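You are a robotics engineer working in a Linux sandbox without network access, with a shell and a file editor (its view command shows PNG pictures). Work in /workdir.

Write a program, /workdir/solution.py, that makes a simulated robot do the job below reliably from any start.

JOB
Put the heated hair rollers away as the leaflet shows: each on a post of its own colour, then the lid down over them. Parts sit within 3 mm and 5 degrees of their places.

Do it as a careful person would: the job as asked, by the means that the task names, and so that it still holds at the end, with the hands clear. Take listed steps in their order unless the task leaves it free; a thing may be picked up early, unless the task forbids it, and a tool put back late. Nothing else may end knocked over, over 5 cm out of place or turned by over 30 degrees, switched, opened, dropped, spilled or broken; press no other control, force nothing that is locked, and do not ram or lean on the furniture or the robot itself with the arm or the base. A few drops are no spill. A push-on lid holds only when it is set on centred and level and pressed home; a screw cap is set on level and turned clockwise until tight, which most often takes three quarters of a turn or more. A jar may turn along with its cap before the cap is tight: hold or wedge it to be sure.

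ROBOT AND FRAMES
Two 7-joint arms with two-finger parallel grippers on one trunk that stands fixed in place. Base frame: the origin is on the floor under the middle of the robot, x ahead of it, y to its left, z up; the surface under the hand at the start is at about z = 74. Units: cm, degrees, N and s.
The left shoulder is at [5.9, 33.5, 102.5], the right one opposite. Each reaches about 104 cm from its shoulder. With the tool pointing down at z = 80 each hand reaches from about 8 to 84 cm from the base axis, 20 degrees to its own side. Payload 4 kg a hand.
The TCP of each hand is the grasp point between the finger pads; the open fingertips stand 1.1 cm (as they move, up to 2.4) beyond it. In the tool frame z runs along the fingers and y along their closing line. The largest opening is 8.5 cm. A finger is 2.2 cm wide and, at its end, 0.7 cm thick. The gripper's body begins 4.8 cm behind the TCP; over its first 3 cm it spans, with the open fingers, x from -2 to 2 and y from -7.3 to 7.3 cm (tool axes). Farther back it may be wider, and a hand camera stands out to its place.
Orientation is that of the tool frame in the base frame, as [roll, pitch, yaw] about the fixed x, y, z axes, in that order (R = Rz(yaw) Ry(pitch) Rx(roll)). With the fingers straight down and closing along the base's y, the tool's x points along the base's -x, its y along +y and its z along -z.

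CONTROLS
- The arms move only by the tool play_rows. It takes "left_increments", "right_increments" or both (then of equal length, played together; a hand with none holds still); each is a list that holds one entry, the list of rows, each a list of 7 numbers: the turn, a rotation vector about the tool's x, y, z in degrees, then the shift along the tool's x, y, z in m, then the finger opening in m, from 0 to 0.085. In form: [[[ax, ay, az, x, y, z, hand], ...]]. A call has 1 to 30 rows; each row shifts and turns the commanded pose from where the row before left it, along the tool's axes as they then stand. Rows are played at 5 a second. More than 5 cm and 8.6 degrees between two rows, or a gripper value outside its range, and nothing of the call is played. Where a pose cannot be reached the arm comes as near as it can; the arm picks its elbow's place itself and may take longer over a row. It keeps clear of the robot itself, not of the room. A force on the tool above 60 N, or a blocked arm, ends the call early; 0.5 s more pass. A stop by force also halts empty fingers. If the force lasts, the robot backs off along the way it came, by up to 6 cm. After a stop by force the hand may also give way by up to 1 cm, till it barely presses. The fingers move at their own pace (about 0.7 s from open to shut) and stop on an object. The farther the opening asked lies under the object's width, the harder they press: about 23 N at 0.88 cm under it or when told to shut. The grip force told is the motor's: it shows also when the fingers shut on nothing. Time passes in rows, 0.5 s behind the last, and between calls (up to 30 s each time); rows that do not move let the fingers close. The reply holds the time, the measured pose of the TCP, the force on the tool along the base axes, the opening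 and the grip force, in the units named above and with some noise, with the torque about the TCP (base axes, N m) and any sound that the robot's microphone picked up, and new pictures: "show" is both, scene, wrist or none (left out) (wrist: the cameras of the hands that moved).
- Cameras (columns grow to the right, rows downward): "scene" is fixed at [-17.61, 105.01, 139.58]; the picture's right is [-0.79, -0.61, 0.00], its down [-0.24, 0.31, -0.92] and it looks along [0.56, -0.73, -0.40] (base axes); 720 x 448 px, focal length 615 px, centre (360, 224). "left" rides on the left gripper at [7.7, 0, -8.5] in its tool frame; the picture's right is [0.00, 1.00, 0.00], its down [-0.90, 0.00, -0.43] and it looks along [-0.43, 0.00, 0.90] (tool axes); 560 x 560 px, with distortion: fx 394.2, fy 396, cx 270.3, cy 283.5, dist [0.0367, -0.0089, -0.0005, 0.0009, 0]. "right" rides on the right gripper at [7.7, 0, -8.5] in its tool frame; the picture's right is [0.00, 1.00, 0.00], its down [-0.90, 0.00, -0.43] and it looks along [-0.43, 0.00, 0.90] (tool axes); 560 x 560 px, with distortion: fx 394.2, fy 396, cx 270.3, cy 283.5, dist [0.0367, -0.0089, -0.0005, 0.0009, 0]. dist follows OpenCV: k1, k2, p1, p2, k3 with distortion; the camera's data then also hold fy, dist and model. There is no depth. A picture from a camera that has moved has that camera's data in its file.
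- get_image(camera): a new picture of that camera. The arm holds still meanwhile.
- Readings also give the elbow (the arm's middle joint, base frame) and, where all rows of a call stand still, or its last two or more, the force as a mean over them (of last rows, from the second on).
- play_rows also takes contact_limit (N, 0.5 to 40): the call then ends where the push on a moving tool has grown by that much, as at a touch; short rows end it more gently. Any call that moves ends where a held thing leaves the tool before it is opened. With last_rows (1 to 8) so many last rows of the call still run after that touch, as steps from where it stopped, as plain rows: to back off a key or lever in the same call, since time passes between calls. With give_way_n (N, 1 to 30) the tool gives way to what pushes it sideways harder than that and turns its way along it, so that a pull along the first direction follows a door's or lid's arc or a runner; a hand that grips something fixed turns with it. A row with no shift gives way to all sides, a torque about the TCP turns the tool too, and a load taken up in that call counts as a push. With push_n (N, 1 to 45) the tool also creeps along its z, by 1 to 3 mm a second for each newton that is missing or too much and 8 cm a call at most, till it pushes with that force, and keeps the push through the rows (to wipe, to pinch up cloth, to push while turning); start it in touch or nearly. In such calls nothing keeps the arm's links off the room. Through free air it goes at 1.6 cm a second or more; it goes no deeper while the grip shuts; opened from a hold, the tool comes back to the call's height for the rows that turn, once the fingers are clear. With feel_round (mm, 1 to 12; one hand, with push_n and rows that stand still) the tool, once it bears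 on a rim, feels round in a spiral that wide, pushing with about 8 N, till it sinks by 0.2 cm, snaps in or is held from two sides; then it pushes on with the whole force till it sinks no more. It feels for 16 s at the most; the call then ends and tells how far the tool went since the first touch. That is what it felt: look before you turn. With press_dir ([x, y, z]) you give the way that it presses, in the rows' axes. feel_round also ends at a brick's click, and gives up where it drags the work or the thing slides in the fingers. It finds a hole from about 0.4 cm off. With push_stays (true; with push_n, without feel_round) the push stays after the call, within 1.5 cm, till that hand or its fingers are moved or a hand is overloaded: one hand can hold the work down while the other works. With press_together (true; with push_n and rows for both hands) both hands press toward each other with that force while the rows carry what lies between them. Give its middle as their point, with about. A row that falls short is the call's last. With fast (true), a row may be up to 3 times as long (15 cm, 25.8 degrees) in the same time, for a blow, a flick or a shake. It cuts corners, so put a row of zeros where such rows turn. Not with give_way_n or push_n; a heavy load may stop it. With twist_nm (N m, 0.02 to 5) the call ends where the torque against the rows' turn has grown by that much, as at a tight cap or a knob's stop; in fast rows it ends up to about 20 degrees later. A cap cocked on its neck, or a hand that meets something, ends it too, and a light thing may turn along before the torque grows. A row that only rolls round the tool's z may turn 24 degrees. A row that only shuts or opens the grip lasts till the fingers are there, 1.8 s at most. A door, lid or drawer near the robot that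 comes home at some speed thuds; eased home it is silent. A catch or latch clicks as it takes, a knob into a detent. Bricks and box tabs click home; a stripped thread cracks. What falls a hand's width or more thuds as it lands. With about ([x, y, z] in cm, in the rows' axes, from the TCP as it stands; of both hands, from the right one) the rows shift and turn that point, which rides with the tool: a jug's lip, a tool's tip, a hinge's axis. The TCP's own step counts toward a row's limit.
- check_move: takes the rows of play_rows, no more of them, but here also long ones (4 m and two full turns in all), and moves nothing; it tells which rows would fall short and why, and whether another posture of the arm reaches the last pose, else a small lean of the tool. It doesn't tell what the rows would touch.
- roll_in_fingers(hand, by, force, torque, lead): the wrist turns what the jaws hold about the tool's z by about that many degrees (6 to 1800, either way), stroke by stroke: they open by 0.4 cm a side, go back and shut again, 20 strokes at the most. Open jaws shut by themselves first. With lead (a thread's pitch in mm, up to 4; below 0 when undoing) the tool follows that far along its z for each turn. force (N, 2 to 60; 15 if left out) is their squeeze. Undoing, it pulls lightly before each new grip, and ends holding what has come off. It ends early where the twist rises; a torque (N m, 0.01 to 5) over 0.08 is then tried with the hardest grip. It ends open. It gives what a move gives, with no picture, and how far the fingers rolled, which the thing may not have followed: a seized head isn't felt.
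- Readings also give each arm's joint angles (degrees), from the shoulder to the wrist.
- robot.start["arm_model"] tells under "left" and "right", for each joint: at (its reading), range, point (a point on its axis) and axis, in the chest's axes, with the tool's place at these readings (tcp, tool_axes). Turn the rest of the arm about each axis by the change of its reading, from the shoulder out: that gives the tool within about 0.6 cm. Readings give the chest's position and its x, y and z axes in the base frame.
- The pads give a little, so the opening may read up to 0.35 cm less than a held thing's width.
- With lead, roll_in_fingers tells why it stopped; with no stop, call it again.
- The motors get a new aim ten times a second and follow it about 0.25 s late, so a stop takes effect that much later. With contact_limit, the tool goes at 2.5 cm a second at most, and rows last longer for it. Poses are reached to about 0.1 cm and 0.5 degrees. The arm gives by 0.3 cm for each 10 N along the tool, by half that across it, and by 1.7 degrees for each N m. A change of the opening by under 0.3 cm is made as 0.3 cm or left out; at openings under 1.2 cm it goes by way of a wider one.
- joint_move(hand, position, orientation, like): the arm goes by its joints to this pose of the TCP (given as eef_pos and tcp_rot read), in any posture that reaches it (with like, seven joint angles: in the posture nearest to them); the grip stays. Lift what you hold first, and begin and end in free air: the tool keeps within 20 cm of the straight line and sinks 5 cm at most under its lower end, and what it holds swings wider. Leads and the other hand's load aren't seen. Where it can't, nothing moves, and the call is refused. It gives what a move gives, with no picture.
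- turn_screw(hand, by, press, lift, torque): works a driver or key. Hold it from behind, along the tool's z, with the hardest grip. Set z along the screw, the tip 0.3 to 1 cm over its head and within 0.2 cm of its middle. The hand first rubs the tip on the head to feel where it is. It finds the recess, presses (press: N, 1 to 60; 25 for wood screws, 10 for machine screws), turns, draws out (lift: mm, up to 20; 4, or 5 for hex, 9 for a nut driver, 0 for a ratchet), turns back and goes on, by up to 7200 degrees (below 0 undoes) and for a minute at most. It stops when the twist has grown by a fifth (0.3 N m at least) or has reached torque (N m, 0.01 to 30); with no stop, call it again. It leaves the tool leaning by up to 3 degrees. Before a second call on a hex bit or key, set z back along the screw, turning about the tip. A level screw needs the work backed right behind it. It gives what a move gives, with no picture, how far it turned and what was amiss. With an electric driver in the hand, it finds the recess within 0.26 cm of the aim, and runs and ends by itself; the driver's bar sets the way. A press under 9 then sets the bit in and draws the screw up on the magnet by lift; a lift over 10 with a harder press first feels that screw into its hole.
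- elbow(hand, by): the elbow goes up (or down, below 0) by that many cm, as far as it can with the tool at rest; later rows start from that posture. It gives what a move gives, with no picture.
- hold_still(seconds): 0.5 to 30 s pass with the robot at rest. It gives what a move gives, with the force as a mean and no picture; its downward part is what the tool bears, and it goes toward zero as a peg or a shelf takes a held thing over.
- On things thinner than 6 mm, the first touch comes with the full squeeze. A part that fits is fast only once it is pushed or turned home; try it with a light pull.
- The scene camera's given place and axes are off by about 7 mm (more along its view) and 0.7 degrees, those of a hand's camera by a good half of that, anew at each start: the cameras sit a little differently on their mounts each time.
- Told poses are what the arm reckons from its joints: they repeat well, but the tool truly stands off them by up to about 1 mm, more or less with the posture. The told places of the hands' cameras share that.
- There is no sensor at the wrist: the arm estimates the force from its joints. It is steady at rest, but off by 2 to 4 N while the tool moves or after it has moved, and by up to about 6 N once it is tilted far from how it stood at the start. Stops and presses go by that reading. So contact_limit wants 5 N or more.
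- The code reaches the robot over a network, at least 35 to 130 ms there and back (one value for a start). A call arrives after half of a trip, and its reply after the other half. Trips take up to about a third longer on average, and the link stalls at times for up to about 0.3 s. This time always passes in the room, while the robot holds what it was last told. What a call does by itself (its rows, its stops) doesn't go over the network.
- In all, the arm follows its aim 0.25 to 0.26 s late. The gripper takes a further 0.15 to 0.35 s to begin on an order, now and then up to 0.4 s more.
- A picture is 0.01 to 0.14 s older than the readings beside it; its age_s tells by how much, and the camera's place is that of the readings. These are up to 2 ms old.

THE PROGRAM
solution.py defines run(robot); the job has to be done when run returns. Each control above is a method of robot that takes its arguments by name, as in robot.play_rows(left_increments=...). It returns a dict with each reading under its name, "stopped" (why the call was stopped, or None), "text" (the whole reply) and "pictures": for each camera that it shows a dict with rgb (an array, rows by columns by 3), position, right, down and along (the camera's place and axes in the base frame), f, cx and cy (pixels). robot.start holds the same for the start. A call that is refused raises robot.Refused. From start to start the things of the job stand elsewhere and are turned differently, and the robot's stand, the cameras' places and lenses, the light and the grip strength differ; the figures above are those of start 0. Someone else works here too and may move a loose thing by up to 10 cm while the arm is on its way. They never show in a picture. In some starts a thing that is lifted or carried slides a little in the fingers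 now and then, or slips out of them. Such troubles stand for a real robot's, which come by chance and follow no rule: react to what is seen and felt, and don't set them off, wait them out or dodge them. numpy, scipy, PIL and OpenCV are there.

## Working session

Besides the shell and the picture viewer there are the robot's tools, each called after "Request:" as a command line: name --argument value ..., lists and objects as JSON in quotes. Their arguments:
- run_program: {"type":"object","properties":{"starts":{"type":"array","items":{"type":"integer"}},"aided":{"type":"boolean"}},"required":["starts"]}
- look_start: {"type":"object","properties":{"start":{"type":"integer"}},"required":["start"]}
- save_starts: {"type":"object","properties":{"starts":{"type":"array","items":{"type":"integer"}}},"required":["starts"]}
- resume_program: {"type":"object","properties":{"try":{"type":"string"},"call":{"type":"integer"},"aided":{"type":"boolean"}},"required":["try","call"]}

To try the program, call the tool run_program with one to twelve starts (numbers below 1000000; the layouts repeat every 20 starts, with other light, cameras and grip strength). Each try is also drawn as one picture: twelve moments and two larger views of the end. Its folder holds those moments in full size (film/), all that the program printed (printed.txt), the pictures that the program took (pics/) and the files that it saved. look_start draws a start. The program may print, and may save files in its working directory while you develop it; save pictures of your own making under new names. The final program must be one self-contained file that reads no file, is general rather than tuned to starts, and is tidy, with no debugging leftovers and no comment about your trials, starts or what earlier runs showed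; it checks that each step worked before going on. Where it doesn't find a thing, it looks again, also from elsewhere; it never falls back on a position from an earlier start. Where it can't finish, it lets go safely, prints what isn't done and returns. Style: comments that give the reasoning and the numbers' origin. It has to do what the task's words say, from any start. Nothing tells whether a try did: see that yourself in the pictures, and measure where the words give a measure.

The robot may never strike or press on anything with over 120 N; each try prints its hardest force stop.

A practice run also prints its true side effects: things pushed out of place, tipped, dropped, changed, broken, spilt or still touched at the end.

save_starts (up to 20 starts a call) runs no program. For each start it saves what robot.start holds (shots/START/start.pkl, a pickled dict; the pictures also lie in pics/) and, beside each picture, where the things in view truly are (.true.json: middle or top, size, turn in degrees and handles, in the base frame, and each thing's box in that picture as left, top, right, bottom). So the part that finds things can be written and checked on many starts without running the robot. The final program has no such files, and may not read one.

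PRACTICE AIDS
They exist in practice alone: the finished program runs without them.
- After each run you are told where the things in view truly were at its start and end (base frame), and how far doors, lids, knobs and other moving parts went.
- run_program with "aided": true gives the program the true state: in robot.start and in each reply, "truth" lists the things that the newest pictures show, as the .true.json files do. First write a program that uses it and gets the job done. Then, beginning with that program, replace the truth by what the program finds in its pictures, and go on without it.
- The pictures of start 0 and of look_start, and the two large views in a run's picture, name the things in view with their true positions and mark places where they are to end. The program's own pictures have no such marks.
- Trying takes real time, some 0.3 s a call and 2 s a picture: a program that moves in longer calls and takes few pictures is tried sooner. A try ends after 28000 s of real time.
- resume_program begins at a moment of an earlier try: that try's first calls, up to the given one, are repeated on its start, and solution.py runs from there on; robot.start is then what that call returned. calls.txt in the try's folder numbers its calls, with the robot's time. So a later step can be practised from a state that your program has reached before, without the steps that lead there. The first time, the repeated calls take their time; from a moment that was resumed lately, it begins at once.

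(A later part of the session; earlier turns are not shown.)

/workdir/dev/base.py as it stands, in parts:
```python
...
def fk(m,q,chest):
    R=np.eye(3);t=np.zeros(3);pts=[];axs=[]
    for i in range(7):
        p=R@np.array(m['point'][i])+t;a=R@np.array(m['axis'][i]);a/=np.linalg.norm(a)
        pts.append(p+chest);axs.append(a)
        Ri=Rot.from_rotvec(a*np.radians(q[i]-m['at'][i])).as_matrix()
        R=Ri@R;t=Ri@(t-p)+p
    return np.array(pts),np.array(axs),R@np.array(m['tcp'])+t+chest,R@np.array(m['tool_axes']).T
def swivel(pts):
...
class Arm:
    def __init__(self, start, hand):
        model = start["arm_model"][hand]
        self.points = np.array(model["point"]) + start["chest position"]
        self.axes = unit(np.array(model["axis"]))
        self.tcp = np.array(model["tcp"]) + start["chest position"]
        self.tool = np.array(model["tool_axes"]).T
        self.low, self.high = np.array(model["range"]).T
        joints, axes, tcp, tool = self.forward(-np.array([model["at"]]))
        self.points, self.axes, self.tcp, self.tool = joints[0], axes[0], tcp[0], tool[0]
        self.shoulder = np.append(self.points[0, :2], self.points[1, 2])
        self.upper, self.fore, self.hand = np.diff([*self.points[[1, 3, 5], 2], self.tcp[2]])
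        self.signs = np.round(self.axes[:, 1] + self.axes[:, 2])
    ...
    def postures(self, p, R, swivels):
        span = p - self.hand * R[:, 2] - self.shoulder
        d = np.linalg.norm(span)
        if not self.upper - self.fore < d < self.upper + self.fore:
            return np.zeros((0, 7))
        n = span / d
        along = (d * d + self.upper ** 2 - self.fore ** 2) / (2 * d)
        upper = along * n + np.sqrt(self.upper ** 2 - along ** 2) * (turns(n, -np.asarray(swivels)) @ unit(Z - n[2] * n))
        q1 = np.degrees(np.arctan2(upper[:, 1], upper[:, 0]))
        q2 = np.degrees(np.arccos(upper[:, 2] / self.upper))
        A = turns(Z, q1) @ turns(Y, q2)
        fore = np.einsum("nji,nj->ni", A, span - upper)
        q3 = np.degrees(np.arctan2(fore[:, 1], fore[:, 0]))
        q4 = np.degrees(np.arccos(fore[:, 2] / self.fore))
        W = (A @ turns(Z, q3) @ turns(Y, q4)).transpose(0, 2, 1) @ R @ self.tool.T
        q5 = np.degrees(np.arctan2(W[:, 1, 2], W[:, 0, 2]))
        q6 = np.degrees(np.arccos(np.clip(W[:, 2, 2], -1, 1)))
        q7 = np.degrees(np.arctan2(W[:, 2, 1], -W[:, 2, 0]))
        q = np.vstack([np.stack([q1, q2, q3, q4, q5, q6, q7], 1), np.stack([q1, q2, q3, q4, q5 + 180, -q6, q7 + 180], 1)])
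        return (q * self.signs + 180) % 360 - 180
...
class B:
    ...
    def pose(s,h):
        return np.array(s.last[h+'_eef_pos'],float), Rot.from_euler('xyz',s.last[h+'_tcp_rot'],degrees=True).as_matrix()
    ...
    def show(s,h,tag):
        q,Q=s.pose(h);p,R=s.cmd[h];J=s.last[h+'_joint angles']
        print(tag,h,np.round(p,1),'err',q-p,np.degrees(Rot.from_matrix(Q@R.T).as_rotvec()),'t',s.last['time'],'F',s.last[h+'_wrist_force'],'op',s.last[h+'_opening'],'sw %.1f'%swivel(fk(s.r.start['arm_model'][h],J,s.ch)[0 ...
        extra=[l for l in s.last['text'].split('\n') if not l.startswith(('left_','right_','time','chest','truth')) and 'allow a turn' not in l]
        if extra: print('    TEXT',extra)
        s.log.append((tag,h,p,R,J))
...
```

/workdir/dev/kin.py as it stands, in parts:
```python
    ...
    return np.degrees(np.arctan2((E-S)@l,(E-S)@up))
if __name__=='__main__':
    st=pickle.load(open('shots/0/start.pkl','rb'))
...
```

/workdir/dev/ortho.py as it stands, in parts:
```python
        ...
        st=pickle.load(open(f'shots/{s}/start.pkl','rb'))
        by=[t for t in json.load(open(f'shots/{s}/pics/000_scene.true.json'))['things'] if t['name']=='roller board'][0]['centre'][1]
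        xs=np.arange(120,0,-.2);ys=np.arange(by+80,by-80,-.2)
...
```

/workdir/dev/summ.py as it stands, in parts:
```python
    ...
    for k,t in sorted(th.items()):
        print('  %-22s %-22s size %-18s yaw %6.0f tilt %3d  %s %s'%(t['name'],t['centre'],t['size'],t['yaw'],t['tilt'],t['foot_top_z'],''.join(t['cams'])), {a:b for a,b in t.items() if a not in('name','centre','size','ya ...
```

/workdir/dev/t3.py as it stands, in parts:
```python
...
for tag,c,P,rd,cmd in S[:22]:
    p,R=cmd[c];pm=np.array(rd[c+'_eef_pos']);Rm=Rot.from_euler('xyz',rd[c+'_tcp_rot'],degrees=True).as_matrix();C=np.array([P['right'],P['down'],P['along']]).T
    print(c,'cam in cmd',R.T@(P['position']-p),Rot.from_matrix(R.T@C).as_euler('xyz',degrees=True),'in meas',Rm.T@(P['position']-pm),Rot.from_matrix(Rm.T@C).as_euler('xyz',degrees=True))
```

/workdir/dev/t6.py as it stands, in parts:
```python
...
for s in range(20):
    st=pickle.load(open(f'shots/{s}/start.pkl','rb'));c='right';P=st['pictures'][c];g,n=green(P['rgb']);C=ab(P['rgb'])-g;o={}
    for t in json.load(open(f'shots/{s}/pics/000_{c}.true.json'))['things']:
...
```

```bash
cd /workdir; cat > src/a_head.py <<'E'
"""Puts the heated hair rollers away in the leaflet's order: purple, pink, teal, then the lid.

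Everything is found with the two hand cameras, by fitting the known shapes to the edges in the
pictures. Each thing is measured again just before it is gripped, and once more in the fingers
just before it is set down, so a thing that has been moved or has slid is followed.
Lengths are in cm, angles in degrees, forces in N, places in the base frame.
"""
from collections import namedtuple
from functools import lru_cache
from itertools import islice

import cv2
import numpy as np
from scipy.optimize import least_squares
from scipy.spatial.transform import Rotation

# Sizes of the things, triangulated from close pictures; boxes are given as x, y, z.
TABLE = 74.0                            # the working height that the task gives
TABLE_FRONT, TABLE_BACK = 42.0, 39.0    # from the board's middle to the table's front edge and to the back wall
SIDE_WALL, SIDE_WALL_FRONT = 58.5, 33.0  # from the board's middle to the wall on the right and to its front end
BOARD = np.array([33.0, 70.0, 1.0])
LEAFLET_WIDTH, LEAFLET_LENGTH, LEAFLET_LEAN, LEAFLET_GAP = 42.3, 29.9, 29.5, 2.0
HEATER = np.array([17.2, 24.4, 4.1])    # x points from the teal row to the purple one
DECK = np.array([16.0, 23.1])           # the dark plate that carries the posts; the lid fits round it
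LEDGE = 3.4                             # height of the white rim that the lid rests on
POST = 4.7
LENGTH, DOT = 6.2, 0.36                 # of every roller; radius of the white dot on its closed end
LID = np.array([16.8, 23.8, 8.6])
HANDLE = np.array([1.5, 6.0, 2.0])
CLEAR = TABLE + 13.0                    # 1.4 cm over the tallest thing, the lid's handle

# In the leaflet's order. hue is the direction of (ln R/G, ln B/G) as seen from grey.
Kind = namedtuple("Kind", "name radius post_radius row pitch count hue")
KINDS = (Kind("purple", 1.90, 0.9, 4.93, 5.525, 4, 64),
         Kind("pink", 1.50, 0.7, -0.51, 5.525, 4, 21),
         Kind("teal", 1.15, 0.5, -5.44, 4.42, 5, 180))


class Mishap(Exception):
    """A step did not work; the hand is made free and the job is planned anew."""
E
cat > src/b_geometry.py <<'E'


# ---------------------------------------------------------------- geometry

X, Y, Z = np.eye(3)
DOWN = np.diag([-1.0, 1.0, -1.0])       # the tool pointing down and closing along y


def norm(v):
    return np.linalg.norm(v, axis=-1)


def unit(v):
    return v / np.maximum(norm(v), 1e-9)[..., None]


def wrap(degrees, period=360):
    return (degrees + period / 2) % period - period / 2


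def heading(v):
    return np.degrees(np.arctan2(v[..., 1], v[..., 0]))


def angle(a, b):
    return np.degrees(np.arctan2(norm(np.cross(a, b)), (a * b).sum(-1)))


def turns(axis, degrees):
    """Rotation matrices about a unit axis, for one angle or an array of them."""
    a = np.radians(np.asarray(degrees, float))[..., None, None]
    k = np.cross(np.eye(3), axis)
    return np.eye(3) + np.sin(a) * k + (1 - np.cos(a)) * (k @ k)


def swing(a, b, share=1.0):
    """The shortest turn from direction a to direction b, or a share of it."""
    return turns(unit(np.cross(a, b)), share * angle(a, b))


def circle(count):
    """Points on the unit circle in the xy plane."""
    return turns(Z, np.arange(count) * 360 / count) @ X


def grid(*axes):
    return np.stack(np.meshgrid(*axes, indexing="ij"), -1).reshape(-1, len(axes))


class Pose:
    """Places p with axes R (in columns), one or an array. a @ b chains them, a(points) maps points."""

    def __init__(self, p=(0.0, 0.0, 0.0), R=np.eye(3)):
        shape = np.broadcast_shapes(np.shape(p)[:-1], np.shape(R)[:-2])
        self.p = np.broadcast_to(np.asarray(p, float), shape + (3,))
        self.R = np.broadcast_to(R, shape + (3, 3))
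        self.x, self.y, self.z = self.R[..., 0], self.R[..., 1], self.R[..., 2]

    def __matmul__(self, other):
        return Pose(self.p + (self.R @ other.p[..., None])[..., 0], self.R @ other.R)

    def __call__(self, points):
        return points @ self.R.swapaxes(-1, -2) + (self.p if self.p.ndim == 1 else self.p[..., None, :])

    def __add__(self, shift):
        return Pose(self.p + shift, self.R)

    def __getitem__(self, index):
        return Pose(self.p[index], self.R[index])

    def __len__(self):
        return len(self.p)

    def inverse(self):
        return Pose(-(self.p[..., None, :] @ self.R)[..., 0, :], self.R.swapaxes(-1, -2))

    def raised_to(self, z):
        return self + np.maximum(0.0, z - self.p[..., 2:]) * Z


def join(*poses):
    return Pose(np.vstack([a.p.reshape(-1, 3) for a in poses]), np.vstack([a.R.reshape(-1, 3, 3) for a in poses]))


def nudge(six):
    """The small motion made of a shift and a rotation vector."""
    return Pose(six[:3], Rotation.from_rotvec(six[3:], degrees=True).as_matrix())


def line(a, b, long_way=False, step=3.5):
    """Poses from a (left out) to b, within the limits of a row (5 cm, 8.6 degrees). The tool's z
    swings the short way while the tool rolls about it, so it never leans more than at the ends."""
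    rest = (swing(a.z, b.z) @ a.R).T @ b.R
    roll = heading(rest[:, 0])
    roll -= long_way * np.copysign(360, roll)
    count = int(max(norm(b.p - a.p) / step, np.hypot(roll, angle(a.z, b.z)) / 7)) + 1
    share = np.arange(1, count + 1) / count
    return Pose(a.p + share[:, None] * (b.p - a.p), swing(a.z, b.z, share) @ a.R @ turns(Z, share * roll))


class Solid:
    """A box or, if round, a cylinder about its z axis; the pose is that of its middle."""

    def __init__(self, pose, size, round=False):
        self.pose, self.half, self.round = pose, np.asarray(size, float) / 2, round

    def distance(self, points):
        """From the surface; below 0 inside."""
        q = np.abs((points - self.pose.p) @ self.pose.R)
        if self.round:
            gaps = np.hypot(q[..., 0], q[..., 1]) - self.half[0], q[..., 2] - self.half[2]
        else:
            gaps = np.moveaxis(q - self.half, -1, 0)
        return np.sqrt(sum(np.maximum(g, 0) ** 2 for g in gaps)) + np.minimum(np.max(gaps, 0), 0)

    def hides(self, eye, points, grow=0.0):
        """Whether the sight line from eye to each point passes through the solid grown by so much."""
        o, d, half = (eye - self.pose.p) @ self.pose.R, (points - eye) @ self.pose.R + 1e-9, self.half + grow
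        ends = np.stack([(-half - o) / d, (half - o) / d])
        enter, leave = ends.min(0).max(-1), ends.max(0).min(-1)
        hit = (enter < leave) & (leave > 0) & (enter < 1)
        if self.round:
            nearest = np.clip(-(d[..., :2] @ o[:2]) / (d[..., :2] ** 2).sum(-1), enter, np.minimum(leave, 1))
            hit &= norm(o[:2] + nearest[..., None] * d[..., :2]) < half[0]
        return hit

    def skin(self, spacing):
        """Points on the surface."""
        axes = [np.linspace(-h, h, int(2 * h / spacing) + 2) for h in self.half]
        if self.round:
            return self.pose((circle(12) * self.half[0] + axes[2][:, None, None] * Z).reshape(-1, 3))
        points = grid(*axes)
        return self.pose(points[(np.abs(points) > self.half - 1e-6).any(1)])


def box(low, high, frame=Pose()):
    return Solid(frame @ Pose(np.add(low, high) / 2), np.abs(np.subtract(high, low)))


def rod(a, b, radius):
    return Solid(Pose((a + b) / 2, swing(Z, b - a)), (2 * radius, 2 * radius, norm(b - a)), round=True)
E
cat > src/c_arm.py <<'E'


# ---------------------------------------------------------------- the robot's shape and joints

def finger_tip(opening):
    """How far the fingertips stand beyond the TCP: the fingers swing back as they open."""
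    return np.interp(opening, [2.3, 3.8, 5.0, 6.5, 8.5], [2.4, 2.3, 2.1, 1.8, 1.15])


def jaw_boxes(opening):
    """What the hand's own camera sees of it, in the tool frame: (box, gap to keep from other things).
    The sizes are the task's, filled in from pictures that one hand took of the other."""
    inner, tip = opening / 2, finger_tip(opening)
    parts = [(box((-2, -7.4, -9.5), (2, 7.4, -4.6)), 0.8)]
    for side in (-1, 1):
        parts += [(box((-1.1, side * inner, tip - 0.65), (1.1, side * (inner + 0.7), tip)), 0.15),
                  (box((-1.1, side * inner, tip - 3.9), (1.1, side * (inner + 1.35), tip - 0.65)), 0.15),
                  (box((-1.4, side * inner, tip - 7.0), (1.4, side * (inner + 3.3), tip - 3.9)), 0.4)]
    return parts


@lru_cache(maxsize=None)
def hand_points(opening):
    """Points on the whole hand in the tool frame, and the gap that each is to keep."""
    parts = jaw_boxes(opening) + [(rod(-18 * Z, -7 * Z, 3.9), 1.0),                    # body
                                  (box((-5.6, -1.8, -13), (-3, 1.8, -8)), 1.0),        # plug
                                  (box((3.5, -2.5, -12.5), (10, 2.5, -7.5)), 1.2),     # camera
                                  (box((3.5, -5.5, -18), (9, 5.5, -15)), 1.5)]         # wrist module
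    skins = [solid.skin(0.5 + 1.8 * gap) for solid, gap in parts]
    return np.vstack(skins), np.concatenate([np.full(len(s), gap) for s, (_, gap) in zip(skins, parts)])


class Arm:
    """Kinematics from robot.start["arm_model"]; q holds one posture in each row."""

    def __init__(self, start, name):
        model = start["arm_model"][name]
        self.points = np.add(model["point"], start["chest position"])
        self.axes = unit(np.array(model["axis"]))
        self.tool = Pose(np.add(model["tcp"], start["chest position"]), np.array(model["tool_axes"]).T)
        self.low, self.high = np.array(model["range"]).T
        # Kept as it is with all joints at 0, where the arm stands straight up.
        points, axes, tool = self.forward(-np.array([model["at"]]))
        self.points, self.axes, self.tool = points[0], axes[0], tool[0]
        self.shoulder = np.append(self.points[0, :2], self.points[1, 2])
        self.upper, self.fore, self.hand = np.diff([*self.points[[1, 3, 5], 2], self.tool.p[2]])

    def forward(self, q):
        """The joints' places and axes, and the tool's pose."""
        R, shift = np.broadcast_to(np.eye(3), (len(q), 3, 3)), np.zeros((len(q), 3))
        points, axes = [], []
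        for point, axis, degrees in zip(self.points, self.axes, q.T):
            points.append(R @ point + shift)
            axes.append(R @ axis)
            R = R @ turns(axis, degrees)
            shift = points[-1] - R @ point
        return np.stack(points, 1), np.stack(axes, 1), Pose(shift, R) @ self.tool

    def stretch(self, tool):
        """The distance from shoulder to wrist, as a share of the straight arm's."""
        return norm(tool.p - self.hand * tool.z - self.shoulder) / (self.upper + self.fore)

    def follow(self, q, tool):
        """The least change of the joints that brings the tool there, which is how rows move the arm.
        Lengths count in units of 30 cm, about the hand's, so that they weigh like radians."""
        for _ in range(2):
            points, axes, now = self.forward(q)
            J = np.concatenate([np.cross(axes, now.p[:, None] - points) / 30, axes], 2)
            error = np.hstack([(tool.p - now.p) / 30, Rotation.from_matrix(tool.R @ now.R.swapaxes(1, 2)).as_rotvec()])
            q = q + np.degrees(J @ np.linalg.solve(J.swapaxes(1, 2) @ J + 1e-4 * np.eye(6), error[..., None]))[..., 0]
        return q

    def postures(self, tool):
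        """Postures for one tool pose: the elbow swung up to 60 degrees off its highest place,
        each with the wrist bent either way."""
        if not 0.33 < self.stretch(tool) < 0.99:
            return np.zeros((0, 7))
        span = tool.p - self.hand * tool.z - self.shoulder
        along = (span @ span + self.upper ** 2 - self.fore ** 2) / (2 * norm(span))
        n = unit(span)
        upper = along * n + np.sqrt(self.upper ** 2 - along ** 2) * (turns(n, np.arange(-60, 61, 15)) @ unit(Z - n[2] * n))
        q1, q2 = heading(upper), angle(upper, Z)
        A = turns(Z, q1) @ turns(Y, q2)
        fore = np.einsum("nji,nj->ni", A, span - upper)
        q3, q4 = heading(fore), angle(fore, Z)
        W = (A @ turns(Z, q3) @ turns(Y, q4)).swapaxes(1, 2) @ tool.R @ self.tool.R.T
        q5, q6, q7 = heading(W[..., 2]), angle(W[..., 2], Z), 180 - heading(W[:, 2])
        q = np.hstack([[q1, q2, q3, q4, q5, q6, q7], [q1, q2, q3, q4, q5 + 180, -q6, q7 + 180]]).T
        return self.follow(wrap(q * np.round(self.axes[:, 1] + self.axes[:, 2])), tool)

    def freedom(self, q):
        """Degrees left to the nearest joint limit; the elbow's limit is the nearly straight arm."""
        return np.minimum(q - self.low, self.high - q).min(-1)

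    def links(self, q):
        """Shoulder, elbow, wrist and the back of the gripper."""
        points, _, tool = self.forward(q)
        return points[:, 1], points[:, 3], points[:, 5], tool.p - 18 * tool.z
E
```

```text
(no output)
```

```bash
cd /workdir; cat > src/d_world.py <<'E'


# ---------------------------------------------------------------- what stands where

class Roller:
    """Its pose is that of its middle, with z toward the closed end."""

    def __init__(self, kind, pose):
        self.kind, self.pose = kind, pose
        self.end_proof = 0.0        # evidence that z does point to the closed end

    def solid(self):
        return Solid(self.pose, (2 * self.kind.radius, 2 * self.kind.radius, LENGTH), round=True)

    def upright(self):
        return self.pose.z[2] > 0.7


class Post:
    """place is the foot of the post in the heater's frame."""

    def __init__(self, kind, index):
        self.kind, self.filled = kind, False
        self.place = np.array([kind.row, (index - (kind.count - 1) / 2) * kind.pitch, HEATER[2]])

    def seat(self, heater):
        return heater @ Pose(self.place + LENGTH / 2 * Z)

    def solid(self, heater):
        if self.filled:
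            return Roller(self.kind, self.seat(heater)).solid()
        return rod(heater(self.place), heater(self.place + POST * Z), self.kind.post_radius)


def lying(direction):
    """The axes of a roller on its side whose closed end points that way (degrees); x is up."""
    return turns(Z, direction) @ np.array([Z, -Y, X]).T


def block(size, frame):
    """A box that stands on the frame's origin."""
    return Solid(frame @ Pose(size[2] / 2 * Z), size)


def lid_solids(lid):
    return [block(LID, lid), block(HANDLE, lid @ Pose(LID[2] * Z))]


class World:
    """Board, heater and lid are given by the middle of their undersides, the leaflet by its span in y."""

    def __init__(self):
        self.board = self.leaflet = self.heater = self.lid = None
        self.posts = [Post(kind, i) for kind in KINDS for i in range(kind.count)]
        self.loose = []

    def free_posts(self, kind):
        return [post for post in self.posts if post.kind is kind and not post.filled]

    def off_board(self, points):
        """How far outside the board's outline, below 0 on it."""
        return (np.abs(points - self.board.p) - BOARD / 2)[..., :2].max(-1)

    def surface(self, points):
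        return TABLE + BOARD[2] * (self.off_board(points) < 0)

    def furniture(self):
        """The board has its fixed place on the table, so it also tells where the walls are."""
        x, y, _ = self.board.p
        foot = Pose((x + BOARD[0] / 2 + LEAFLET_GAP, 0, TABLE), turns(Y, LEAFLET_LEAN))
        return [box((x - TABLE_FRONT, -200, 0), (200, 200, TABLE)), block(BOARD, self.board),
                box((0, self.leaflet[0], 0), (20, self.leaflet[1], LEAFLET_LENGTH), foot),
                box((x + TABLE_BACK, -200, 0), (200, 200, 250)),
                box((x - SIDE_WALL_FRONT, -200, 0), (200, y - SIDE_WALL, 250))]

    def things(self, but=None):
        solids = [roller.solid() for roller in self.loose if roller is not but]
        if self.heater is not None:
            solids += [block(HEATER, self.heater)] + [post.solid(self.heater) for post in self.posts]
        return solids + (lid_solids(self.lid) if self.lid is not None else [])

    def crowding(self, tools, opening, but=None):
        """A cost for each tool pose that grows as the hand nears things; endless where a gap is not kept."""
        points, gaps = hand_points(opening)
        points = tools(points)
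        owner, index = np.nonzero(points[..., 2] < CLEAR + 1)
        low, cost = points[owner, index], np.zeros(len(tools))
        slacks = [(solid.distance(points) / gaps).min(1) for solid in self.furniture()]
        for solid in self.things(but):
            near = np.abs(low - solid.pose.p).max(1) < norm(solid.half) + 1.5
            slacks.append(np.full(len(tools), np.inf))
            np.minimum.at(slacks[-1], owner[near], solid.distance(low[near]) / gaps[index[near]])
        for slack in slacks:
            cost += np.where(slack < 1, np.inf, 8 * np.maximum(0, 1 / np.maximum(slack, 1) - 1 / 8))
        return cost

    def free_spots(self, shoulder):
        """Bare, flat places in easy reach of that shoulder, the best first and at least 7 cm apart."""
        x, y, _ = self.board.p
        spots = grid(np.arange(x - TABLE_FRONT + 9, x + 12, 1.5), np.arange(y - 42, y + 42, 1.5), [0.0])
        spots[:, 2] = self.surface(spots)
        room = np.min([solid.distance(spots + 3 * Z) for solid in self.things()], 0)
        reach = norm((spots - shoulder)[:, :2])
        # 4.5 cm keep a lying roller off the board's edge and leave the fingers room round it.
        good = (np.abs(self.off_board(spots)) > 4.5) & (room > 4.5) & (30 < reach) & (reach < 62)
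        merit = np.minimum(room, 9) - np.abs(spots[:, 1] - y + 8) / 12 - np.abs(spots[:, 0] - x + 20) / 10
        chosen = []
        for spot in spots[good][np.argsort(-merit[good])]:
            if all(norm(spot - other) > 7 for other in chosen):
                chosen.append(spot)
        return np.reshape(chosen, (-1, 3))
E
cat > src/f_hand.py <<'E'


# ---------------------------------------------------------------- moving a hand

class Hand:
    """One arm. Rows are steps from the commanded pose, so that pose is kept here as aim."""

    def __init__(self, robot, name, world):
        self.robot, self.name, self.world = robot, name, world
        self.arm = Arm(robot.start, name)
        self.side = np.sign(self.arm.shoulder[1])
        self.read(robot.start)
        self.aim, self.opening = self.pose, 8.5
        self.load = []              # solids in the tool frame
        self.mount = Pose()         # the camera's true pose in its told one
        self.other = None

    def read(self, reply):
        rot = Rotation.from_euler("xyz", reply[self.name + "_tcp_rot"], degrees=True)
        self.pose = Pose(reply[self.name + "_eef_pos"], rot.as_matrix())
        self.q = np.array([reply[self.name + "_joint angles"]], float)
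        self.width = reply[self.name + "_opening"]
        self.force = np.array(reply[self.name + "_wrist_force"], float)

    def play(self, path, **stops):
        """Runs through the poses; False if the robot ended the move early."""
        steps = join(self.aim, path)[:-1].inverse() @ join(path)
        rows = np.column_stack([Rotation.from_matrix(np.array(steps.R)).as_rotvec(degrees=True), steps.p / 100,
                                np.full(len(steps), self.opening / 100)])
        for first in range(0, len(rows), 30):
            reply = self.robot.play_rows(**{self.name + "_increments": [rows[first:first + 30].tolist()]}, **stops)
            self.read(reply)
            if reply["stopped"] or "out of reach" in reply["text"]:
                self.aim = self.pose
                return False
        self.aim = join(path)[-1]
        return True

    def set_jaws(self, opening):
        if opening != self.opening:
            self.opening = opening
            self.play(self.aim)

    def joint_move(self, tool, q):
        reply = self.robot.joint_move(hand=self.name, position=tool.p.tolist(), like=q[0].tolist(),
                                      orientation=Rotation.from_matrix(np.array(tool.R)).as_euler("xyz", degrees=True).tolist())
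        self.read(reply)
        self.aim = self.pose if reply["stopped"] else tool
        return not reply["stopped"]

    def body(self):
        """This arm as obstacles for the other one."""
        shoulder, elbow, wrist, back = (point[0] for point in self.arm.links(self.q))
        return [rod(shoulder, elbow + 6 * unit(elbow - shoulder), 6.5), rod(elbow, wrist, 6.0), rod(wrist, back, 5.5),
                box((-6, -7.5, -18), (10, 7.5, 2.5), self.pose)]

    def outline(self):
        """Points on the hand and its load, in the tool frame."""
        return np.vstack([hand_points(round(self.width, 1))[0]] + [solid.skin(1.5) for solid in self.load])

    def lifted(self, tools, extra=0.0):
        """The tool poses, raised until hand and load pass over everything on the table."""
        lowest = tools(self.outline())[..., 2].min(-1)
        return tools + np.maximum(0, CLEAR + extra - lowest)[..., None] * Z

    def arm_gaps(self, q, solids):
        """For each posture, the gaps round balls along the links: 6.5 cm in radius at the elbow, 4.7 at the wrist."""
        shoulder, elbow, wrist, back = self.arm.links(q)
        balls = np.stack([a + share * (b - a) for a, b in ((shoulder, elbow), (elbow, wrist), (wrist, back))
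                          for share in (0.4, 0.7, 1.0)], 1)
        radii = np.array([5.5, 5.5, 6.5, 5.5, 5.0, 4.7, 4.7, 4.7, 4.7])
        trunk = box((-40, -18, 0), (12, 18, 200))
        return np.min([solid.distance(balls) for solid in solids + [trunk]], 0) - radii

    def stands(self, tool):
        """The postures for a tool pose that are 15 degrees from the joints' ends and 3 cm from the room."""
        q = self.arm.postures(tool)
        if not len(q):
            return q
        return q[(self.arm.freedom(q) > 15) & (self.arm_gaps(q, self.world.furniture() + self.world.things()).min(1) > 3)]

    def trace(self, q, path):
        """The postures that rows along the path will lead to, or None if the arm cannot follow."""
        if self.arm.stretch(path).max() > 0.99:
            return None
        # 10 degrees from the joints' ends, since the forecast is good to a few.
        postures, least = [q], min(10, self.arm.freedom(q)[0] - 1)
        for i in range(len(path)):
            postures.append(self.arm.follow(postures[-1], path[i]))
            if self.arm.freedom(postures[-1])[0] < least or np.abs(postures[-1] - postures[-2]).max() > 20:
                return None
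        return np.vstack(postures)

    def safe(self, q, free):
        """Whether the arm keeps 2 cm from everything and, in the first free postures, the hand 1 cm.
        A part that starts nearer than that must only not get nearer."""
        solids = self.world.furniture() + self.world.things() + self.other.body()
        gaps = self.arm_gaps(q, solids)
        if (gaps < np.minimum(2.0, gaps[0] - 0.2)).any():
            return False
        points = self.arm.forward(q[:free])[2](self.outline())
        gaps = np.min([solid.distance(points) for solid in self.world.furniture() + self.other.body()], 0)
        return not (gaps < np.minimum(1.0, gaps[0] - 0.2)).any()

    def route(self, start, q, goal, then):
        """Steps over the things to the goal, ending in a posture from which the path then can be run:
        by rows if the wrist can roll there either way round, else by the joints. Gives (steps, posture)."""
        for extra in (0, 9):
            up, over = self.lifted(start, extra), self.lifted(goal, extra)
            for long_way in (False, True):
                path = join(line(start, up), self.lifted(line(up, over, long_way), extra), line(over, goal))
                postures = self.trace(q, join(path, *then))
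                if postures is not None and self.safe(postures, len(path) + 1):
                    return [(self.play, path)], postures[[len(path)]]
        for extra in (0, 9):
            up, over = self.lifted(start, extra + 3), self.lifted(goal, extra)
            rise, sink, ends = line(start, up), line(over, goal), self.stands(over)
            before = self.trace(q, rise)
            if before is None:
                continue
            for end in sorted(ends, key=lambda e: np.abs(e - q).sum() - 3 * self.arm.freedom(e))[:6]:
                sweep, after = np.linspace(before[-1], end, 25), self.trace(end[None], join(sink, *then))
                if after is None or self.arm.forward(sweep)[2](self.outline())[..., 2].min() < CLEAR - 0.7:
                    continue
                if self.safe(np.vstack([before, sweep, after]), len(before) + len(sweep) + len(sink)):
                    return [(self.play, rise), (self.joint_move, over, end[None]), (self.play, sink)], after[[len(sink)]]
        return None

    def home(self):
        """High in front of the shoulder, the wrist roll in the middle of its range: room to turn any way."""
        y = max(self.arm.shoulder[1] - 8 * self.side, self.world.board.p[1] - SIDE_WALL + 20)
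        return Pose((44, y, TABLE + 33), turns(Z, 135 * self.side) @ DOWN)

    def travel(self, goal, *then):
        """Goes through free air to the goal; False, without a move, if there is no safe way."""
        way = self.route(self.aim, self.q, goal, then)
        if way is None:
            first = self.route(self.aim, self.q, self.home(), ())
            second = first and self.route(self.home(), first[1], goal, then)
            if not second:
                return False
            way = first[0] + second[0], None
        for move, *arguments in way[0]:
            if not move(*arguments):
                raise Mishap(f"the {self.name} arm was stopped on its way")
        return True

    def park(self):
        """Back and to its own side, out of the other arm's way and view."""
        y = max(self.arm.shoulder[1] + 12 * self.side, self.world.board.p[1] - SIDE_WALL + 15)
        for x in (32, 38, 44):
            for yaw in (90, 135, 45):
                spot = Pose((x, y, TABLE + 33), turns(Z, yaw * self.side) @ DOWN)
                if norm(spot.p - self.aim.p) < 1 or self.travel(spot):
                    return
        raise Mishap(f"the {self.name} arm finds no way to the side")

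    def choices(self, tools, costs):
        """The tool poses that this arm can take, as (cost, index), the cheapest first. A nearly straight
        arm follows its rows badly, and a long roll of the wrist takes time."""
        stretch = np.maximum(self.arm.stretch(tools), self.arm.stretch(tools.raised_to(CLEAR + 7)))
        costs = costs + np.where(stretch > 0.985, np.inf, 60 * np.maximum(0, stretch - 0.93)) + angle(tools.x, self.aim.x) / 150
        for i in np.argsort(costs)[:np.isfinite(costs).sum()]:
            if len(self.stands(tools[i])) and len(self.stands(tools[i].raised_to(CLEAR + 7))):
                yield costs[i], i
E
cat > src/g_plan.py <<'E'


# ---------------------------------------------------------------- choosing how to move a roller

Grip = namedtuple("Grip", "tool width cost")            # tool: its pose in the roller's frame
Plan = namedtuple("Plan", "cost roller hand grip aims")  # aims: the kinds of places to try, in order
SPINS = Pose(R=turns(Z, np.arange(0, 360, 15)))
WIDER_TO_TAKE, WIDER_TO_LEAVE = 1.2, 0.6                 # opening over the roller's width


def side_grip(roller, lean):
    """Across the roller near its closed end, the tool leaning by so much from the roller's axis.
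    The fingers cover the top 2 cm, which leaves most of it free to sink between its neighbours."""
    R, radius = turns(Y, lean) @ DOWN, roller.kind.radius
    depth, past = np.interp(abs(lean), [30, 75], [1.0, 2.1]), 1.0
    if abs(roller.pose.z[2]) < 0.7:
        # The corner of a fingertip (1.1 cm from its middle) is to stay 0.3 cm over the table.
        past = min(past, (radius - 0.3 - 1.1 * abs(R[2, 2])) / abs(R[0, 2]))
    p = (LENGTH / 2 - depth) * Z + (past - finger_tip(2 * radius)) * R[:, 2]
    return Grip(Pose(p, R), 2 * radius, (lean / 22) ** 2 if abs(lean) <= 50 else 0.0)


def end_grip(past):
    """By its two ends, for a lying roller that has no room beside it."""
    return Grip(Pose((finger_tip(LENGTH) - past) * X, np.array([-Y, Z, -X]).T), LENGTH, 6 - past)


def backed_off(tool):
    """10 cm away from a grip, up and back in the plane of the fingers; from there the camera sees the thing."""
    return tool + 5 * (unit(Z - tool.y[2] * tool.y) - tool.z)


def stances(world, spots, grip, opening, but):
    """All tool poses that hold a roller at the spots with this grip, turned about its axis, and their costs."""
    tools = join(spots[:, None] @ SPINS @ grip.tool)
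    costs = np.full(len(tools), np.inf)
    from_above = tools.z[:, 2] < -0.1
    if from_above.any():
        costs[from_above] = world.crowding(tools[from_above], round(opening, 1), but)
    # Only level jaws come down on both sides of a roller at once.
    return tools, costs + 12 * np.abs(tools.y[:, 2])


def places(world, hands, kind, aim):
    """Poses for a roller: on the free posts of its colour, or standing or lying on a bare place
    from which the arm nearest to those posts can take it again."""
    seats = join(*(post.seat(world.heater) for post in world.free_posts(kind) or world.posts))
    if aim == "post":
        return seats
    shoulder = min((hand.arm.shoulder for hand in hands), key=lambda s: norm(seats.p - s).min())
    spots = world.free_spots(shoulder)
    if aim == "stand":
        return Pose(spots[:14] + LENGTH / 2 * Z)
    return Pose(spots[:6] + kind.radius * Z, lying(heading(shoulder - spots[:6])))


def grips(roller, aim):
    if roller.upright():
        leans = (0, 15, -15, 30, -30, 42)
    else:
        leans = {"post": (45, -45), "stand": (55, 65, 75), "lay": (90, -90, 70, -70)}[aim]
    return [side_grip(roller, lean) for lean in leans] + [end_grip(past) for past in (0.6, 0.0) if aim == "lay"]


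def best_plan(world, hands, rollers, aims):
    """The cheapest way to get one of the rollers to a place of the first kind in aims, or None."""
    best, spots, drops = None, places(world, hands, rollers[0].kind, aims[0]), {}
    for roller in rollers:
        for grip in grips(roller, aims[0]):
            if not len(spots) or best and best.cost <= grip.cost:
                continue
            picks = stances(world, join(roller.pose), grip, grip.width + WIDER_TO_TAKE, roller)
            for hand in hands:
                pick = next(hand.choices(*picks), None)
                if pick is None or best and best.cost <= grip.cost + pick[0]:
                    continue
                key = grip.tool.p.tobytes() + grip.tool.R.tobytes()
                if key not in drops:
                    drops[key] = stances(world, spots, grip, grip.width + WIDER_TO_LEAVE, None)
                drop = next(hand.choices(*drops[key]), None)
                if drop and (best is None or grip.cost + pick[0] + drop[0] < best.cost):
                    best = Plan(grip.cost + pick[0] + drop[0], roller, hand, grip, aims)
    return best


def plan_move(world, hands, kind):
    """Straight onto a post where one grip reaches both ends. Else the roller is first stood up, or brought
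    within the other arm's reach, or laid down pointing at the robot; at worst a neighbour makes way."""
    own = [roller for roller in world.loose if roller.kind is kind]
    standing, lain = [r for r in own if r.upright()], [r for r in own if not r.upright()]
    tries = [(standing, ("post", "stand")), (lain, ("post", "stand", "lay")), (standing, ("stand",)),
             (lain, ("stand", "lay")), (lain, ("lay",))]
    for roller in sorted(world.loose, key=lambda r: min(norm(r.pose.p - o.pose.p) for o in own)):
        if roller not in own and min(norm(roller.pose.p - o.pose.p) for o in own) < 10:
            tries.append(([roller], ("stand",) if roller.upright() else ("lay",)))
    return next(filter(None, (best_plan(world, hands, rollers, aims) for rollers, aims in tries if rollers)), None)
E
cat > dev/fake.py <<'E'
"""kinematic stand-in for the robot, to exercise the planner"""
import sys,pickle,json,glob,time
for f in 'a_head b_geometry c_arm d_world f_hand g_plan'.split(): exec(compile(open(f'src/{f}.py').read(),f,'exec'))
np.set_printoptions(precision=1,suppress=True,linewidth=200)
class Fake:
    class Refused(Exception): pass
    def __init__(s,start):
        s.start=start;s.arm={h:Arm(start,h) for h in('left','right')};s.q={h:np.array([start[h+'_joint angles']],float) for h in s.arm}
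        s.cmd={h:s.arm[h].forward(s.q[h])[2][0] for h in s.arm};s.op={h:8.5 for h in s.arm};s.t=0;s.jm=0;s.start=dict(start,**s.reply())
    def reply(s):
        r=dict(stopped=None,text='')
        for h in s.arm:
            r[h+'_eef_pos']=s.cmd[h].p.copy();r[h+'_tcp_rot']=Rotation.from_matrix(np.array(s.cmd[h].R)).as_euler('xyz',degrees=True);r[h+'_joint angles']=s.q[h][0];r[h+'_opening']=s.op[h];r[h+'_wrist_force']=[0,0,0]
        return r
    def play_rows(s,left_increments=None,right_increments=None,**kw):
        h='left' if left_increments else 'right'
        for r in (left_increments or right_increments)[0]:
            r=np.array(r);assert norm(r[:3])<8.6 and norm(r[3:6])<.05,r
            s.cmd[h]=s.cmd[h]@nudge(np.r_[r[3:6]*100,r[:3]]);s.q[h]=s.arm[h].follow(s.q[h],s.cmd[h]);s.op[h]=r[6]*100;s.t+=.2
        s.t+=.6;return s.reply()
    def joint_move(s,hand,position,orientation,like):
        s.t+=np.abs(s.q[hand]-like).max()/20+1;s.jm+=1;s.q[hand]=np.array([like]);s.cmd[hand]=Pose(position,Rotation.from_euler('xyz',orientation,degrees=True).as_matrix());return s.reply()
def things(s):
    T={}
    for f in glob.glob(f'shots/{s}/pics/*.true.json'):
        for t in json.load(open(f))['things']: T[t['name'],tuple(t['centre'])]=t
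    return list(T.values())
def fill(w,T):
    w.loose=[]
    for t in T:
        c=np.array(t['centre'])
        if t['name']=='roller board': w.board=Pose([c[0],c[1],74]);w.leaflet=(c[1]-23,c[1]+21)
    if w.board is None: w.board=Pose([64,15,74]);w.leaflet=(15-23,15+21)
    for t in T:
        c=np.array(t['centre'])
        if t['name']=='roller heater': w.heater=Pose([c[0],c[1],t['foot_top_z'][0]],turns(Z,t['yaw']+90))@Pose([.12,0,0])
        elif 'lid' in t['name']: w.lid=Pose([c[0],c[1],t['foot_top_z'][0]],turns(Z,t['yaw']+90))
        elif t['name'].endswith('roller'):
            k=[k for k in KINDS if k.name in t['name']][0]
            if t['tilt']<45: R=np.eye(3)
            else:
                d=c-w.board.p;e=np.abs(d[:2])-BOARD[:2]/2;out=heading(d*(X if e[0]>e[1] else Y));R=lying(out+wrap(t['yaw']-out,90));c[2]=74+k.radius
            w.loose.append(Roller(k,Pose(c,R)))
def sim(s,verbose=True):
    r=Fake(pickle.load(open(f'shots/{s}/start.pkl','rb')));w=World();fill(w,things(s))
    H=[Hand(r,n,w) for n in('left','right')];H[0].other,H[1].other=H[1],H[0];t0=time.time();log=[]
    for n in range(30):
        kind=next((k for k in KINDS if w.free_posts(k) and any(o.kind is k for o in w.loose)),None)
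        if kind is None: break
        p=plan_move(w,H,kind)
        if p is None: log.append('NOPLAN '+kind.name+str([o.pose.p for o in w.loose if o.kind is kind]));w.loose=[o for o in w.loose if o.kind is not kind];continue
        h=p.hand;h.other.park();h.set_jaws(p.grip.width+WIDER_TO_TAKE)
        tools,c=stances(w,join(p.roller.pose),p.grip,h.opening,p.roller)
        for k,(c1,i) in enumerate(islice(h.choices(tools,c),6)):
            T=tools[i];down=line(backed_off(T),T);up=line(T,T.raised_to(CLEAR+7))
            if h.travel(backed_off(T),down,up): break
        else: log.append('NOROUTE pick');break
        h.play(down);h.set_jaws(p.grip.width);w.loose.remove(p.roller);h.load=[Roller(p.roller.kind,p.grip.tool.inverse()).solid()]
        sp=places(w,H,p.roller.kind,p.aims[0]);tools,c=stances(w,sp,p.grip,p.grip.width+WIDER_TO_LEAVE,None)
        for k2,(c2,i) in enumerate(islice(h.choices(tools,c),6)):
            D=tools[i];down=line(h.lifted(D),D);up=line(D,backed_off(D))
            if h.travel(h.lifted(D),down,up): break
        else: log.append('NOROUTE place');break
        h.play(down);h.set_jaws(p.grip.width+WIDER_TO_LEAVE);h.load=[];h.play(up)
        j=i//len(SPINS)
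        if p.aims[0]=='post': w.free_posts(kind)[j].filled=True
        else: w.loose.append(Roller(p.roller.kind,sp[j]))
        log.append(f"{p.roller.kind.name[:2]}{'' if p.roller.upright() else 'L'}>{p.aims[0]}:{h.name[0]}{angle(p.grip.tool.z,-Z):.0f}{'E' if p.grip.width>6 else ''}({c1:.0f},{c2:.0f}){'!'*(k+k2)}"+(str(sp[j].p[:2]) if p.aims[0]!='post' else ''))
    print(s,f'cpu {time.time()-t0:.0f} t {r.t:.0f} jm {r.jm}',' '.join(log),flush=True)
if __name__=='__main__':
    for s in eval(sys.argv[1]): sim(s)
E
export OMP_NUM_THREADS=1 OPENBLAS_NUM_THREADS=1; (python3 dev/fake.py "range(0,10)" > view/f0.txt 2>&1 &) ; timeout 550 python3 dev/fake.py "range(10,20)" > view/f1.txt 2>&1; cat view/f0.txt view/f1.txt
```

```text
0 cpu 10 t 286 jm 9 pu>post:l0(0,0) pu>post:r15(0,0) pu>post:r30(0,0) pu>post:l0(5,0) pi>post:r0(0,1) pi>post:r15(0,1) pi>post:r15(1,2) piL>lay:r90(1,2)[34.   8.5] piL>stand:r75(3,7)[32.5 16. ] pi>post:l0(0,2) te>post:l0(0,1) te>post:r0(0,1) te>post:r0(0,1) te>post:r15(0,0) teL>stand:r75(5,6)![37. 31.] te>post:l0(0,1)
10 cpu 10 t 308 jm 6 pu>post:r0(0,0) pu>post:r15(0,0) pu>post:r0(0,1) pu>post:r15(3,1) pi>post:l0(0,1) pi>post:r15(1,0) piL>stand:r75(5,7)[34. 15.] pi>post:l0(0,2) piL>lay:r90(2,1)[40.  10.5] piL>stand:r75(2,7)[ 32.5 -15. ] pi>post:l0(0,2) te>post:r0(0,1) te>post:r0(0,1) te>post:r15(0,1) te>post:l15(3,2) teL>stand:l55(3,1)[32.5 -7.5] te>post:r0(0,1)
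Traceback (most recent call last):
  File "/workdir/dev/fake.py", line 71, in <module>
    for s in eval(sys.argv[1]): sim(s)
                                ~~~^^^
  File "/workdir/dev/fake.py", line 52, in sim
    h=p.hand;h.other.park();h.set_jaws(p.grip.width+WIDER_TO_TAKE)
             ~~~~~~~~~~~~^^
  File "f_hand", line 156, in park
Mishap: the right arm finds no way to the side
```

```bash
cd /workdir; sleep 60; cat view/f0.txt; grep -A0 "== start 11" view/summ.txt; grep -A16 "== start 11" view/summ.txt | grep -E "board|heater"; cat > dev/t8.py <<'E'
exec(open('dev/fake.py').read().split("if __name__")[0])
for s in range(20):
    r=Fake(pickle.load(open(f'shots/{s}/start.pkl','rb')));w=World();fill(w,things(s))
    H=[Hand(r,n,w) for n in('left','right')];H[0].other,H[1].other=H[1],H[0]
    h=H[1];print(s,w.board.p[1],h.q[0],h.arm_gaps(h.q,w.furniture())[0],h.arm.links(h.q)[1][0])
E
python3 dev/t8.py
```

```text
0 cpu 10 t 286 jm 9 pu>post:l0(0,0) pu>post:r15(0,0) pu>post:r30(0,0) pu>post:l0(5,0) pi>post:r0(0,1) pi>post:r15(0,1) pi>post:r15(1,2) piL>lay:r90(1,2)[34.   8.5] piL>stand:r75(3,7)[32.5 16. ] pi>post:l0(0,2) te>post:l0(0,1) te>post:r0(0,1) te>post:r0(0,1) te>post:r15(0,0) teL>stand:r75(5,6)![37. 31.] te>post:l0(0,1)
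1 cpu 10 t 329 jm 13 pu>post:l0(0,0) pu>post:l15(3,0) puL>stand:r75(4,7)[32.5  0. ] pu>post:l0(0,0) puL>stand:r75(4,7)[32.5  0. ] pu>post:l0(0,0) pi>post:l0(0,1) pi>post:l0(0,0) pi>post:r30(0,1) pi>post:r30(1,3) te>post:l0(0,1) te>post:l0(0,1) te>post:l0(0,1) te>post:r15(1,2) te>post:l15(4,2)
2 cpu 9 t 256 jm 7 pu>post:r0(0,0) pu>post:r15(0,0) pu>post:l15(2,0) puL>stand:r65(1,2)[32.5 12.5] pu>post:l0(0,1) pi>post:r0(0,1) pi>post:l0(0,1) pi>post:r15(0,1) pi>post:r15(0,2) te>post:r15(0,0) te>post:r0(0,1) te>post:r15(0,2) teL>stand:r75(5,6)[34. 20.] te>post:l0(0,1) NOPLAN teal[array([ 83.8, -21.7,  75.2])]
3 cpu 12 t 302 jm 13 pu>post:l0(0,0) pu>post:r30(0,0) pu>post:r30(0,1) puL>lay:r90(2,1)[34.   7.5] puL>stand:r75(2,7)[34. 15.] pu>post:l15(0,1) pi>post:l15(0,0) pi>post:l15(1,0) pi>post:l15(1,1) NOPLAN pink[array([ 88.6, -14.1,  75.5])] te>post:l0(0,0) te>post:l0(0,0) te>post:l30(1,1) te>post:r15(0,4)!!!! te>post:l30(0,3)
4 cpu 7 t 194 jm 2 pu>post:l0(0,0) pu>post:r15(0,0) pu>post:r15(0,1) pu>post:r30(1,1) pi>post:l0(0,1) pi>post:l15(0,0)! pi>post:r15(0,1) pi>post:r15(0,2) te>post:r0(0,0) te>post:r0(0,1) te>post:r15(0,0) te>post:r15(0,2) te>post:l15(2,2)
5 cpu 11 t 302 jm 10 pu>post:l0(0,0) pu>post:r0(0,0) pu>post:r15(1,1) pu>post:l0(4,1) pi>post:r15(0,0) pi>post:r15(1,0) piL>stand:r75(5,7)![38.5 32. ] pi>post:l0(0,1) piL>stand:r75(5,7)![38.5 32. ] pi>post:l0(0,2) te>post:l0(0,0) te>post:r0(0,1) te>post:r15(1,2) te>post:r15(1,2) teL>stand:l55(3,1)[32.5 -2.5] te>post:r0(0,1)
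6 cpu 6 t 149 jm 5 pu>post:l0(0,0) pu>post:l15(0,0) pu>post:l15(0,0) pu>post:l0(3,1) pi>post:l0(0,1) pi>post:r30(0,0) piL>stand:r75(5,7)[32.5 12.5] pi>post:l15(0,1) NOROUTE pick
7 cpu 2 t 71 jm 3 pu>post:r0(0,0) pu>post:r15(0,0) pu>post:l30(2,0) NOROUTE pick
8 cpu 8 t 302 jm 13 pu>post:l0(1,0) pu>post:l15(0,0) pu>post:r15(0,1) pu>post:l15(3,1) pi>post:l0(0,0) pi>post:r15(0,1) pi>post:r15(0,2) piL>stand:r75(4,7)[32.5  0. ] pi>post:l15(0,1) te>post:l15(0,0) te>post:l0(0,1) te>post:r15(0,1) te>post:l15(3,2) NOPLAN teal[array([ 84. , -15.6,  75.2])]
== start 11 L [50.47, 20.29, 104.94] R [43.54, -14.87, 105.99] chest [-0.01, 0.02, 102.46] scene [ 34.19  16.74 187.07] 394.2
  roller board           [64.0, 15.0, 74.5]     size [70.0, 33.0, 1.0]  yaw    -90 tilt   0  [74.0, 75.0] slr 
  roller heater          [58.5, 15.0, 79.4]     size [24.4, 17.4, 8.8]  yaw    -90 tilt   0  [75.0, 83.8] slr 
0 10.0 [-43.   38.8 -85.6  92.2  38.9  85.5 135.1] [14.1  7.2  0.4  0.6  7.8 14.9 14.9 14.9 14.9] [ 24.1 -51.5 135.7]
1 15.0 [ -4.8  31.2 -42.   77.   20.6  79.3 143.4] [11.   7.8  2.3 10.1 16.3 22.3 22.3 22.3 22.3] [ 27.3 -35.5 138.7]
2 5.0 [-35.1  33.6 -76.1  84.5  32.6  86.9 139.6] [15.4 10.9  3.1  9.4 16.1 22.6 22.6 22.6 22.6] [ 24.  -46.9 137.9]
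3 15.0 [-26.6  31.4 -64.1  84.5  28.3  81.6 141.9] [13.1  6.8 -0.3  2.5  8.9 15.1 15.1 15.1 15.1] [ 24.8 -43.4 138.7]
4 10.0 [-18.8  31.4 -54.9  84.6  25.9  77.4 142.2] [13.   9.4  2.7 10.  16.3 22.4 22.4 22.4 22.4] [ 26.1 -40.7 138.6]
5 5.0 [  29.7   22.9   57.1   87.2  -19.4   80.3 -151.5] [ 6.7  5.3  5.2 16.9 13.2  9.2  9.2  9.2  9.2] [ 21.1 -25.4 141. ]
6 20.0 [ 13.   19.6 -24.2  74.3   7.9  87.8 143.8] [ 8.8  8.4  7.4 10.2 16.4 22.4 22.4 22.4 22.4] [ 19.6 -30.5 142.2]
7 5.0 [-43.3  30.4 -80.5  83.5  30.   90.7 144.8] [15.7 12.5  5.5  7.5 13.5 19.4 19.4 19.4 19.4] [ 20.4 -48.  139.1]
8 15.0 [-16.9  28.2 -52.2  77.9  22.   84.3 146. ] [12.4  8.   1.3  5.8 11.7 17.4 17.4 17.4 17.4] [ 24.4 -39.4 139.8]
9 5.0 [-14.1  14.9 -47.3  82.2  10.9  87.5 147.3] [11.1 11.9 12.1 12.7 17.9 25.3 25.3 25.3 25.3] [ 15.9 -36.2 143.3]
10 0.0 [-30.   33.3 -68.1  87.8  31.2  80.  139.7] [14.7 15.   8.1 16.1 22.7 29.2 29.2 29.2 29.2] [ 25.1 -45.1 138. ]
11 15.0 [  0.   18.4 -35.5  85.5  10.7  79.5 143.9] [10.1 10.4  9.1 12.  18.  23.9 23.9 23.9 23.9] [ 18.9 -33.6 142.5]
12 10.0 [-33.   20.4 -73.5  85.6  19.6  88.3 140. ] [13.2 14.1  8.9 10.3 16.5 23.  23.  23.  23. ] [ 17.3 -41.5 142.1]
13 20.0 [-10.3  28.5 -42.3  82.7  19.4  76.2 146.9] [11.6  6.3 -0.6  2.7  8.4 13.8 13.8 13.8 13.8] [ 25.3 -37.2 139.7]
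14 20.0 [-28.9  16.3 -64.   84.5  14.6  88.1 145.5] [12.3 13.   9.1  3.   7.1 13.  13.  13.  13. ] [ 15.4 -39.2 143. ]
15 0.0 [  42.7   28.7   68.7   91.8  -27.2   78.3 -150.8] [ 4.4  2.3  3.5 16.5 23.7 19.7 19.7 19.7 19.7] [ 21.9 -19.6 139.1]
16 10.0 [  5.3  18.8 -32.2  76.8   9.9  87.2 143.4] [ 9.6  9.6  9.6 12.9 19.6 27.4 27.4 27.3 27.3] [ 19.2 -32.4 142.4]
17 10.0 [ -8.5  31.1 -45.8  78.3  22.2  79.7 143. ] [11.5 10.8  5.8 13.8 20.  26.1 26.1 26.1 26.1] [ 27.  -36.9 138.7]
18 5.0 [-44.   35.3 -84.8  88.5  35.2  88.1 139.2] [16.7 10.5  2.7  6.  12.8 19.4 19.4 19.4 19.5] [ 22.3 -50.3 137.2]
19 10.0 [-30.7  21.6 -72.1  87.5  20.5  85.8 138.4] [13.1 13.5  8.  10.5 17.  23.7 23.7 23.7 23.7] [ 18.3 -41.4 141.8]
```

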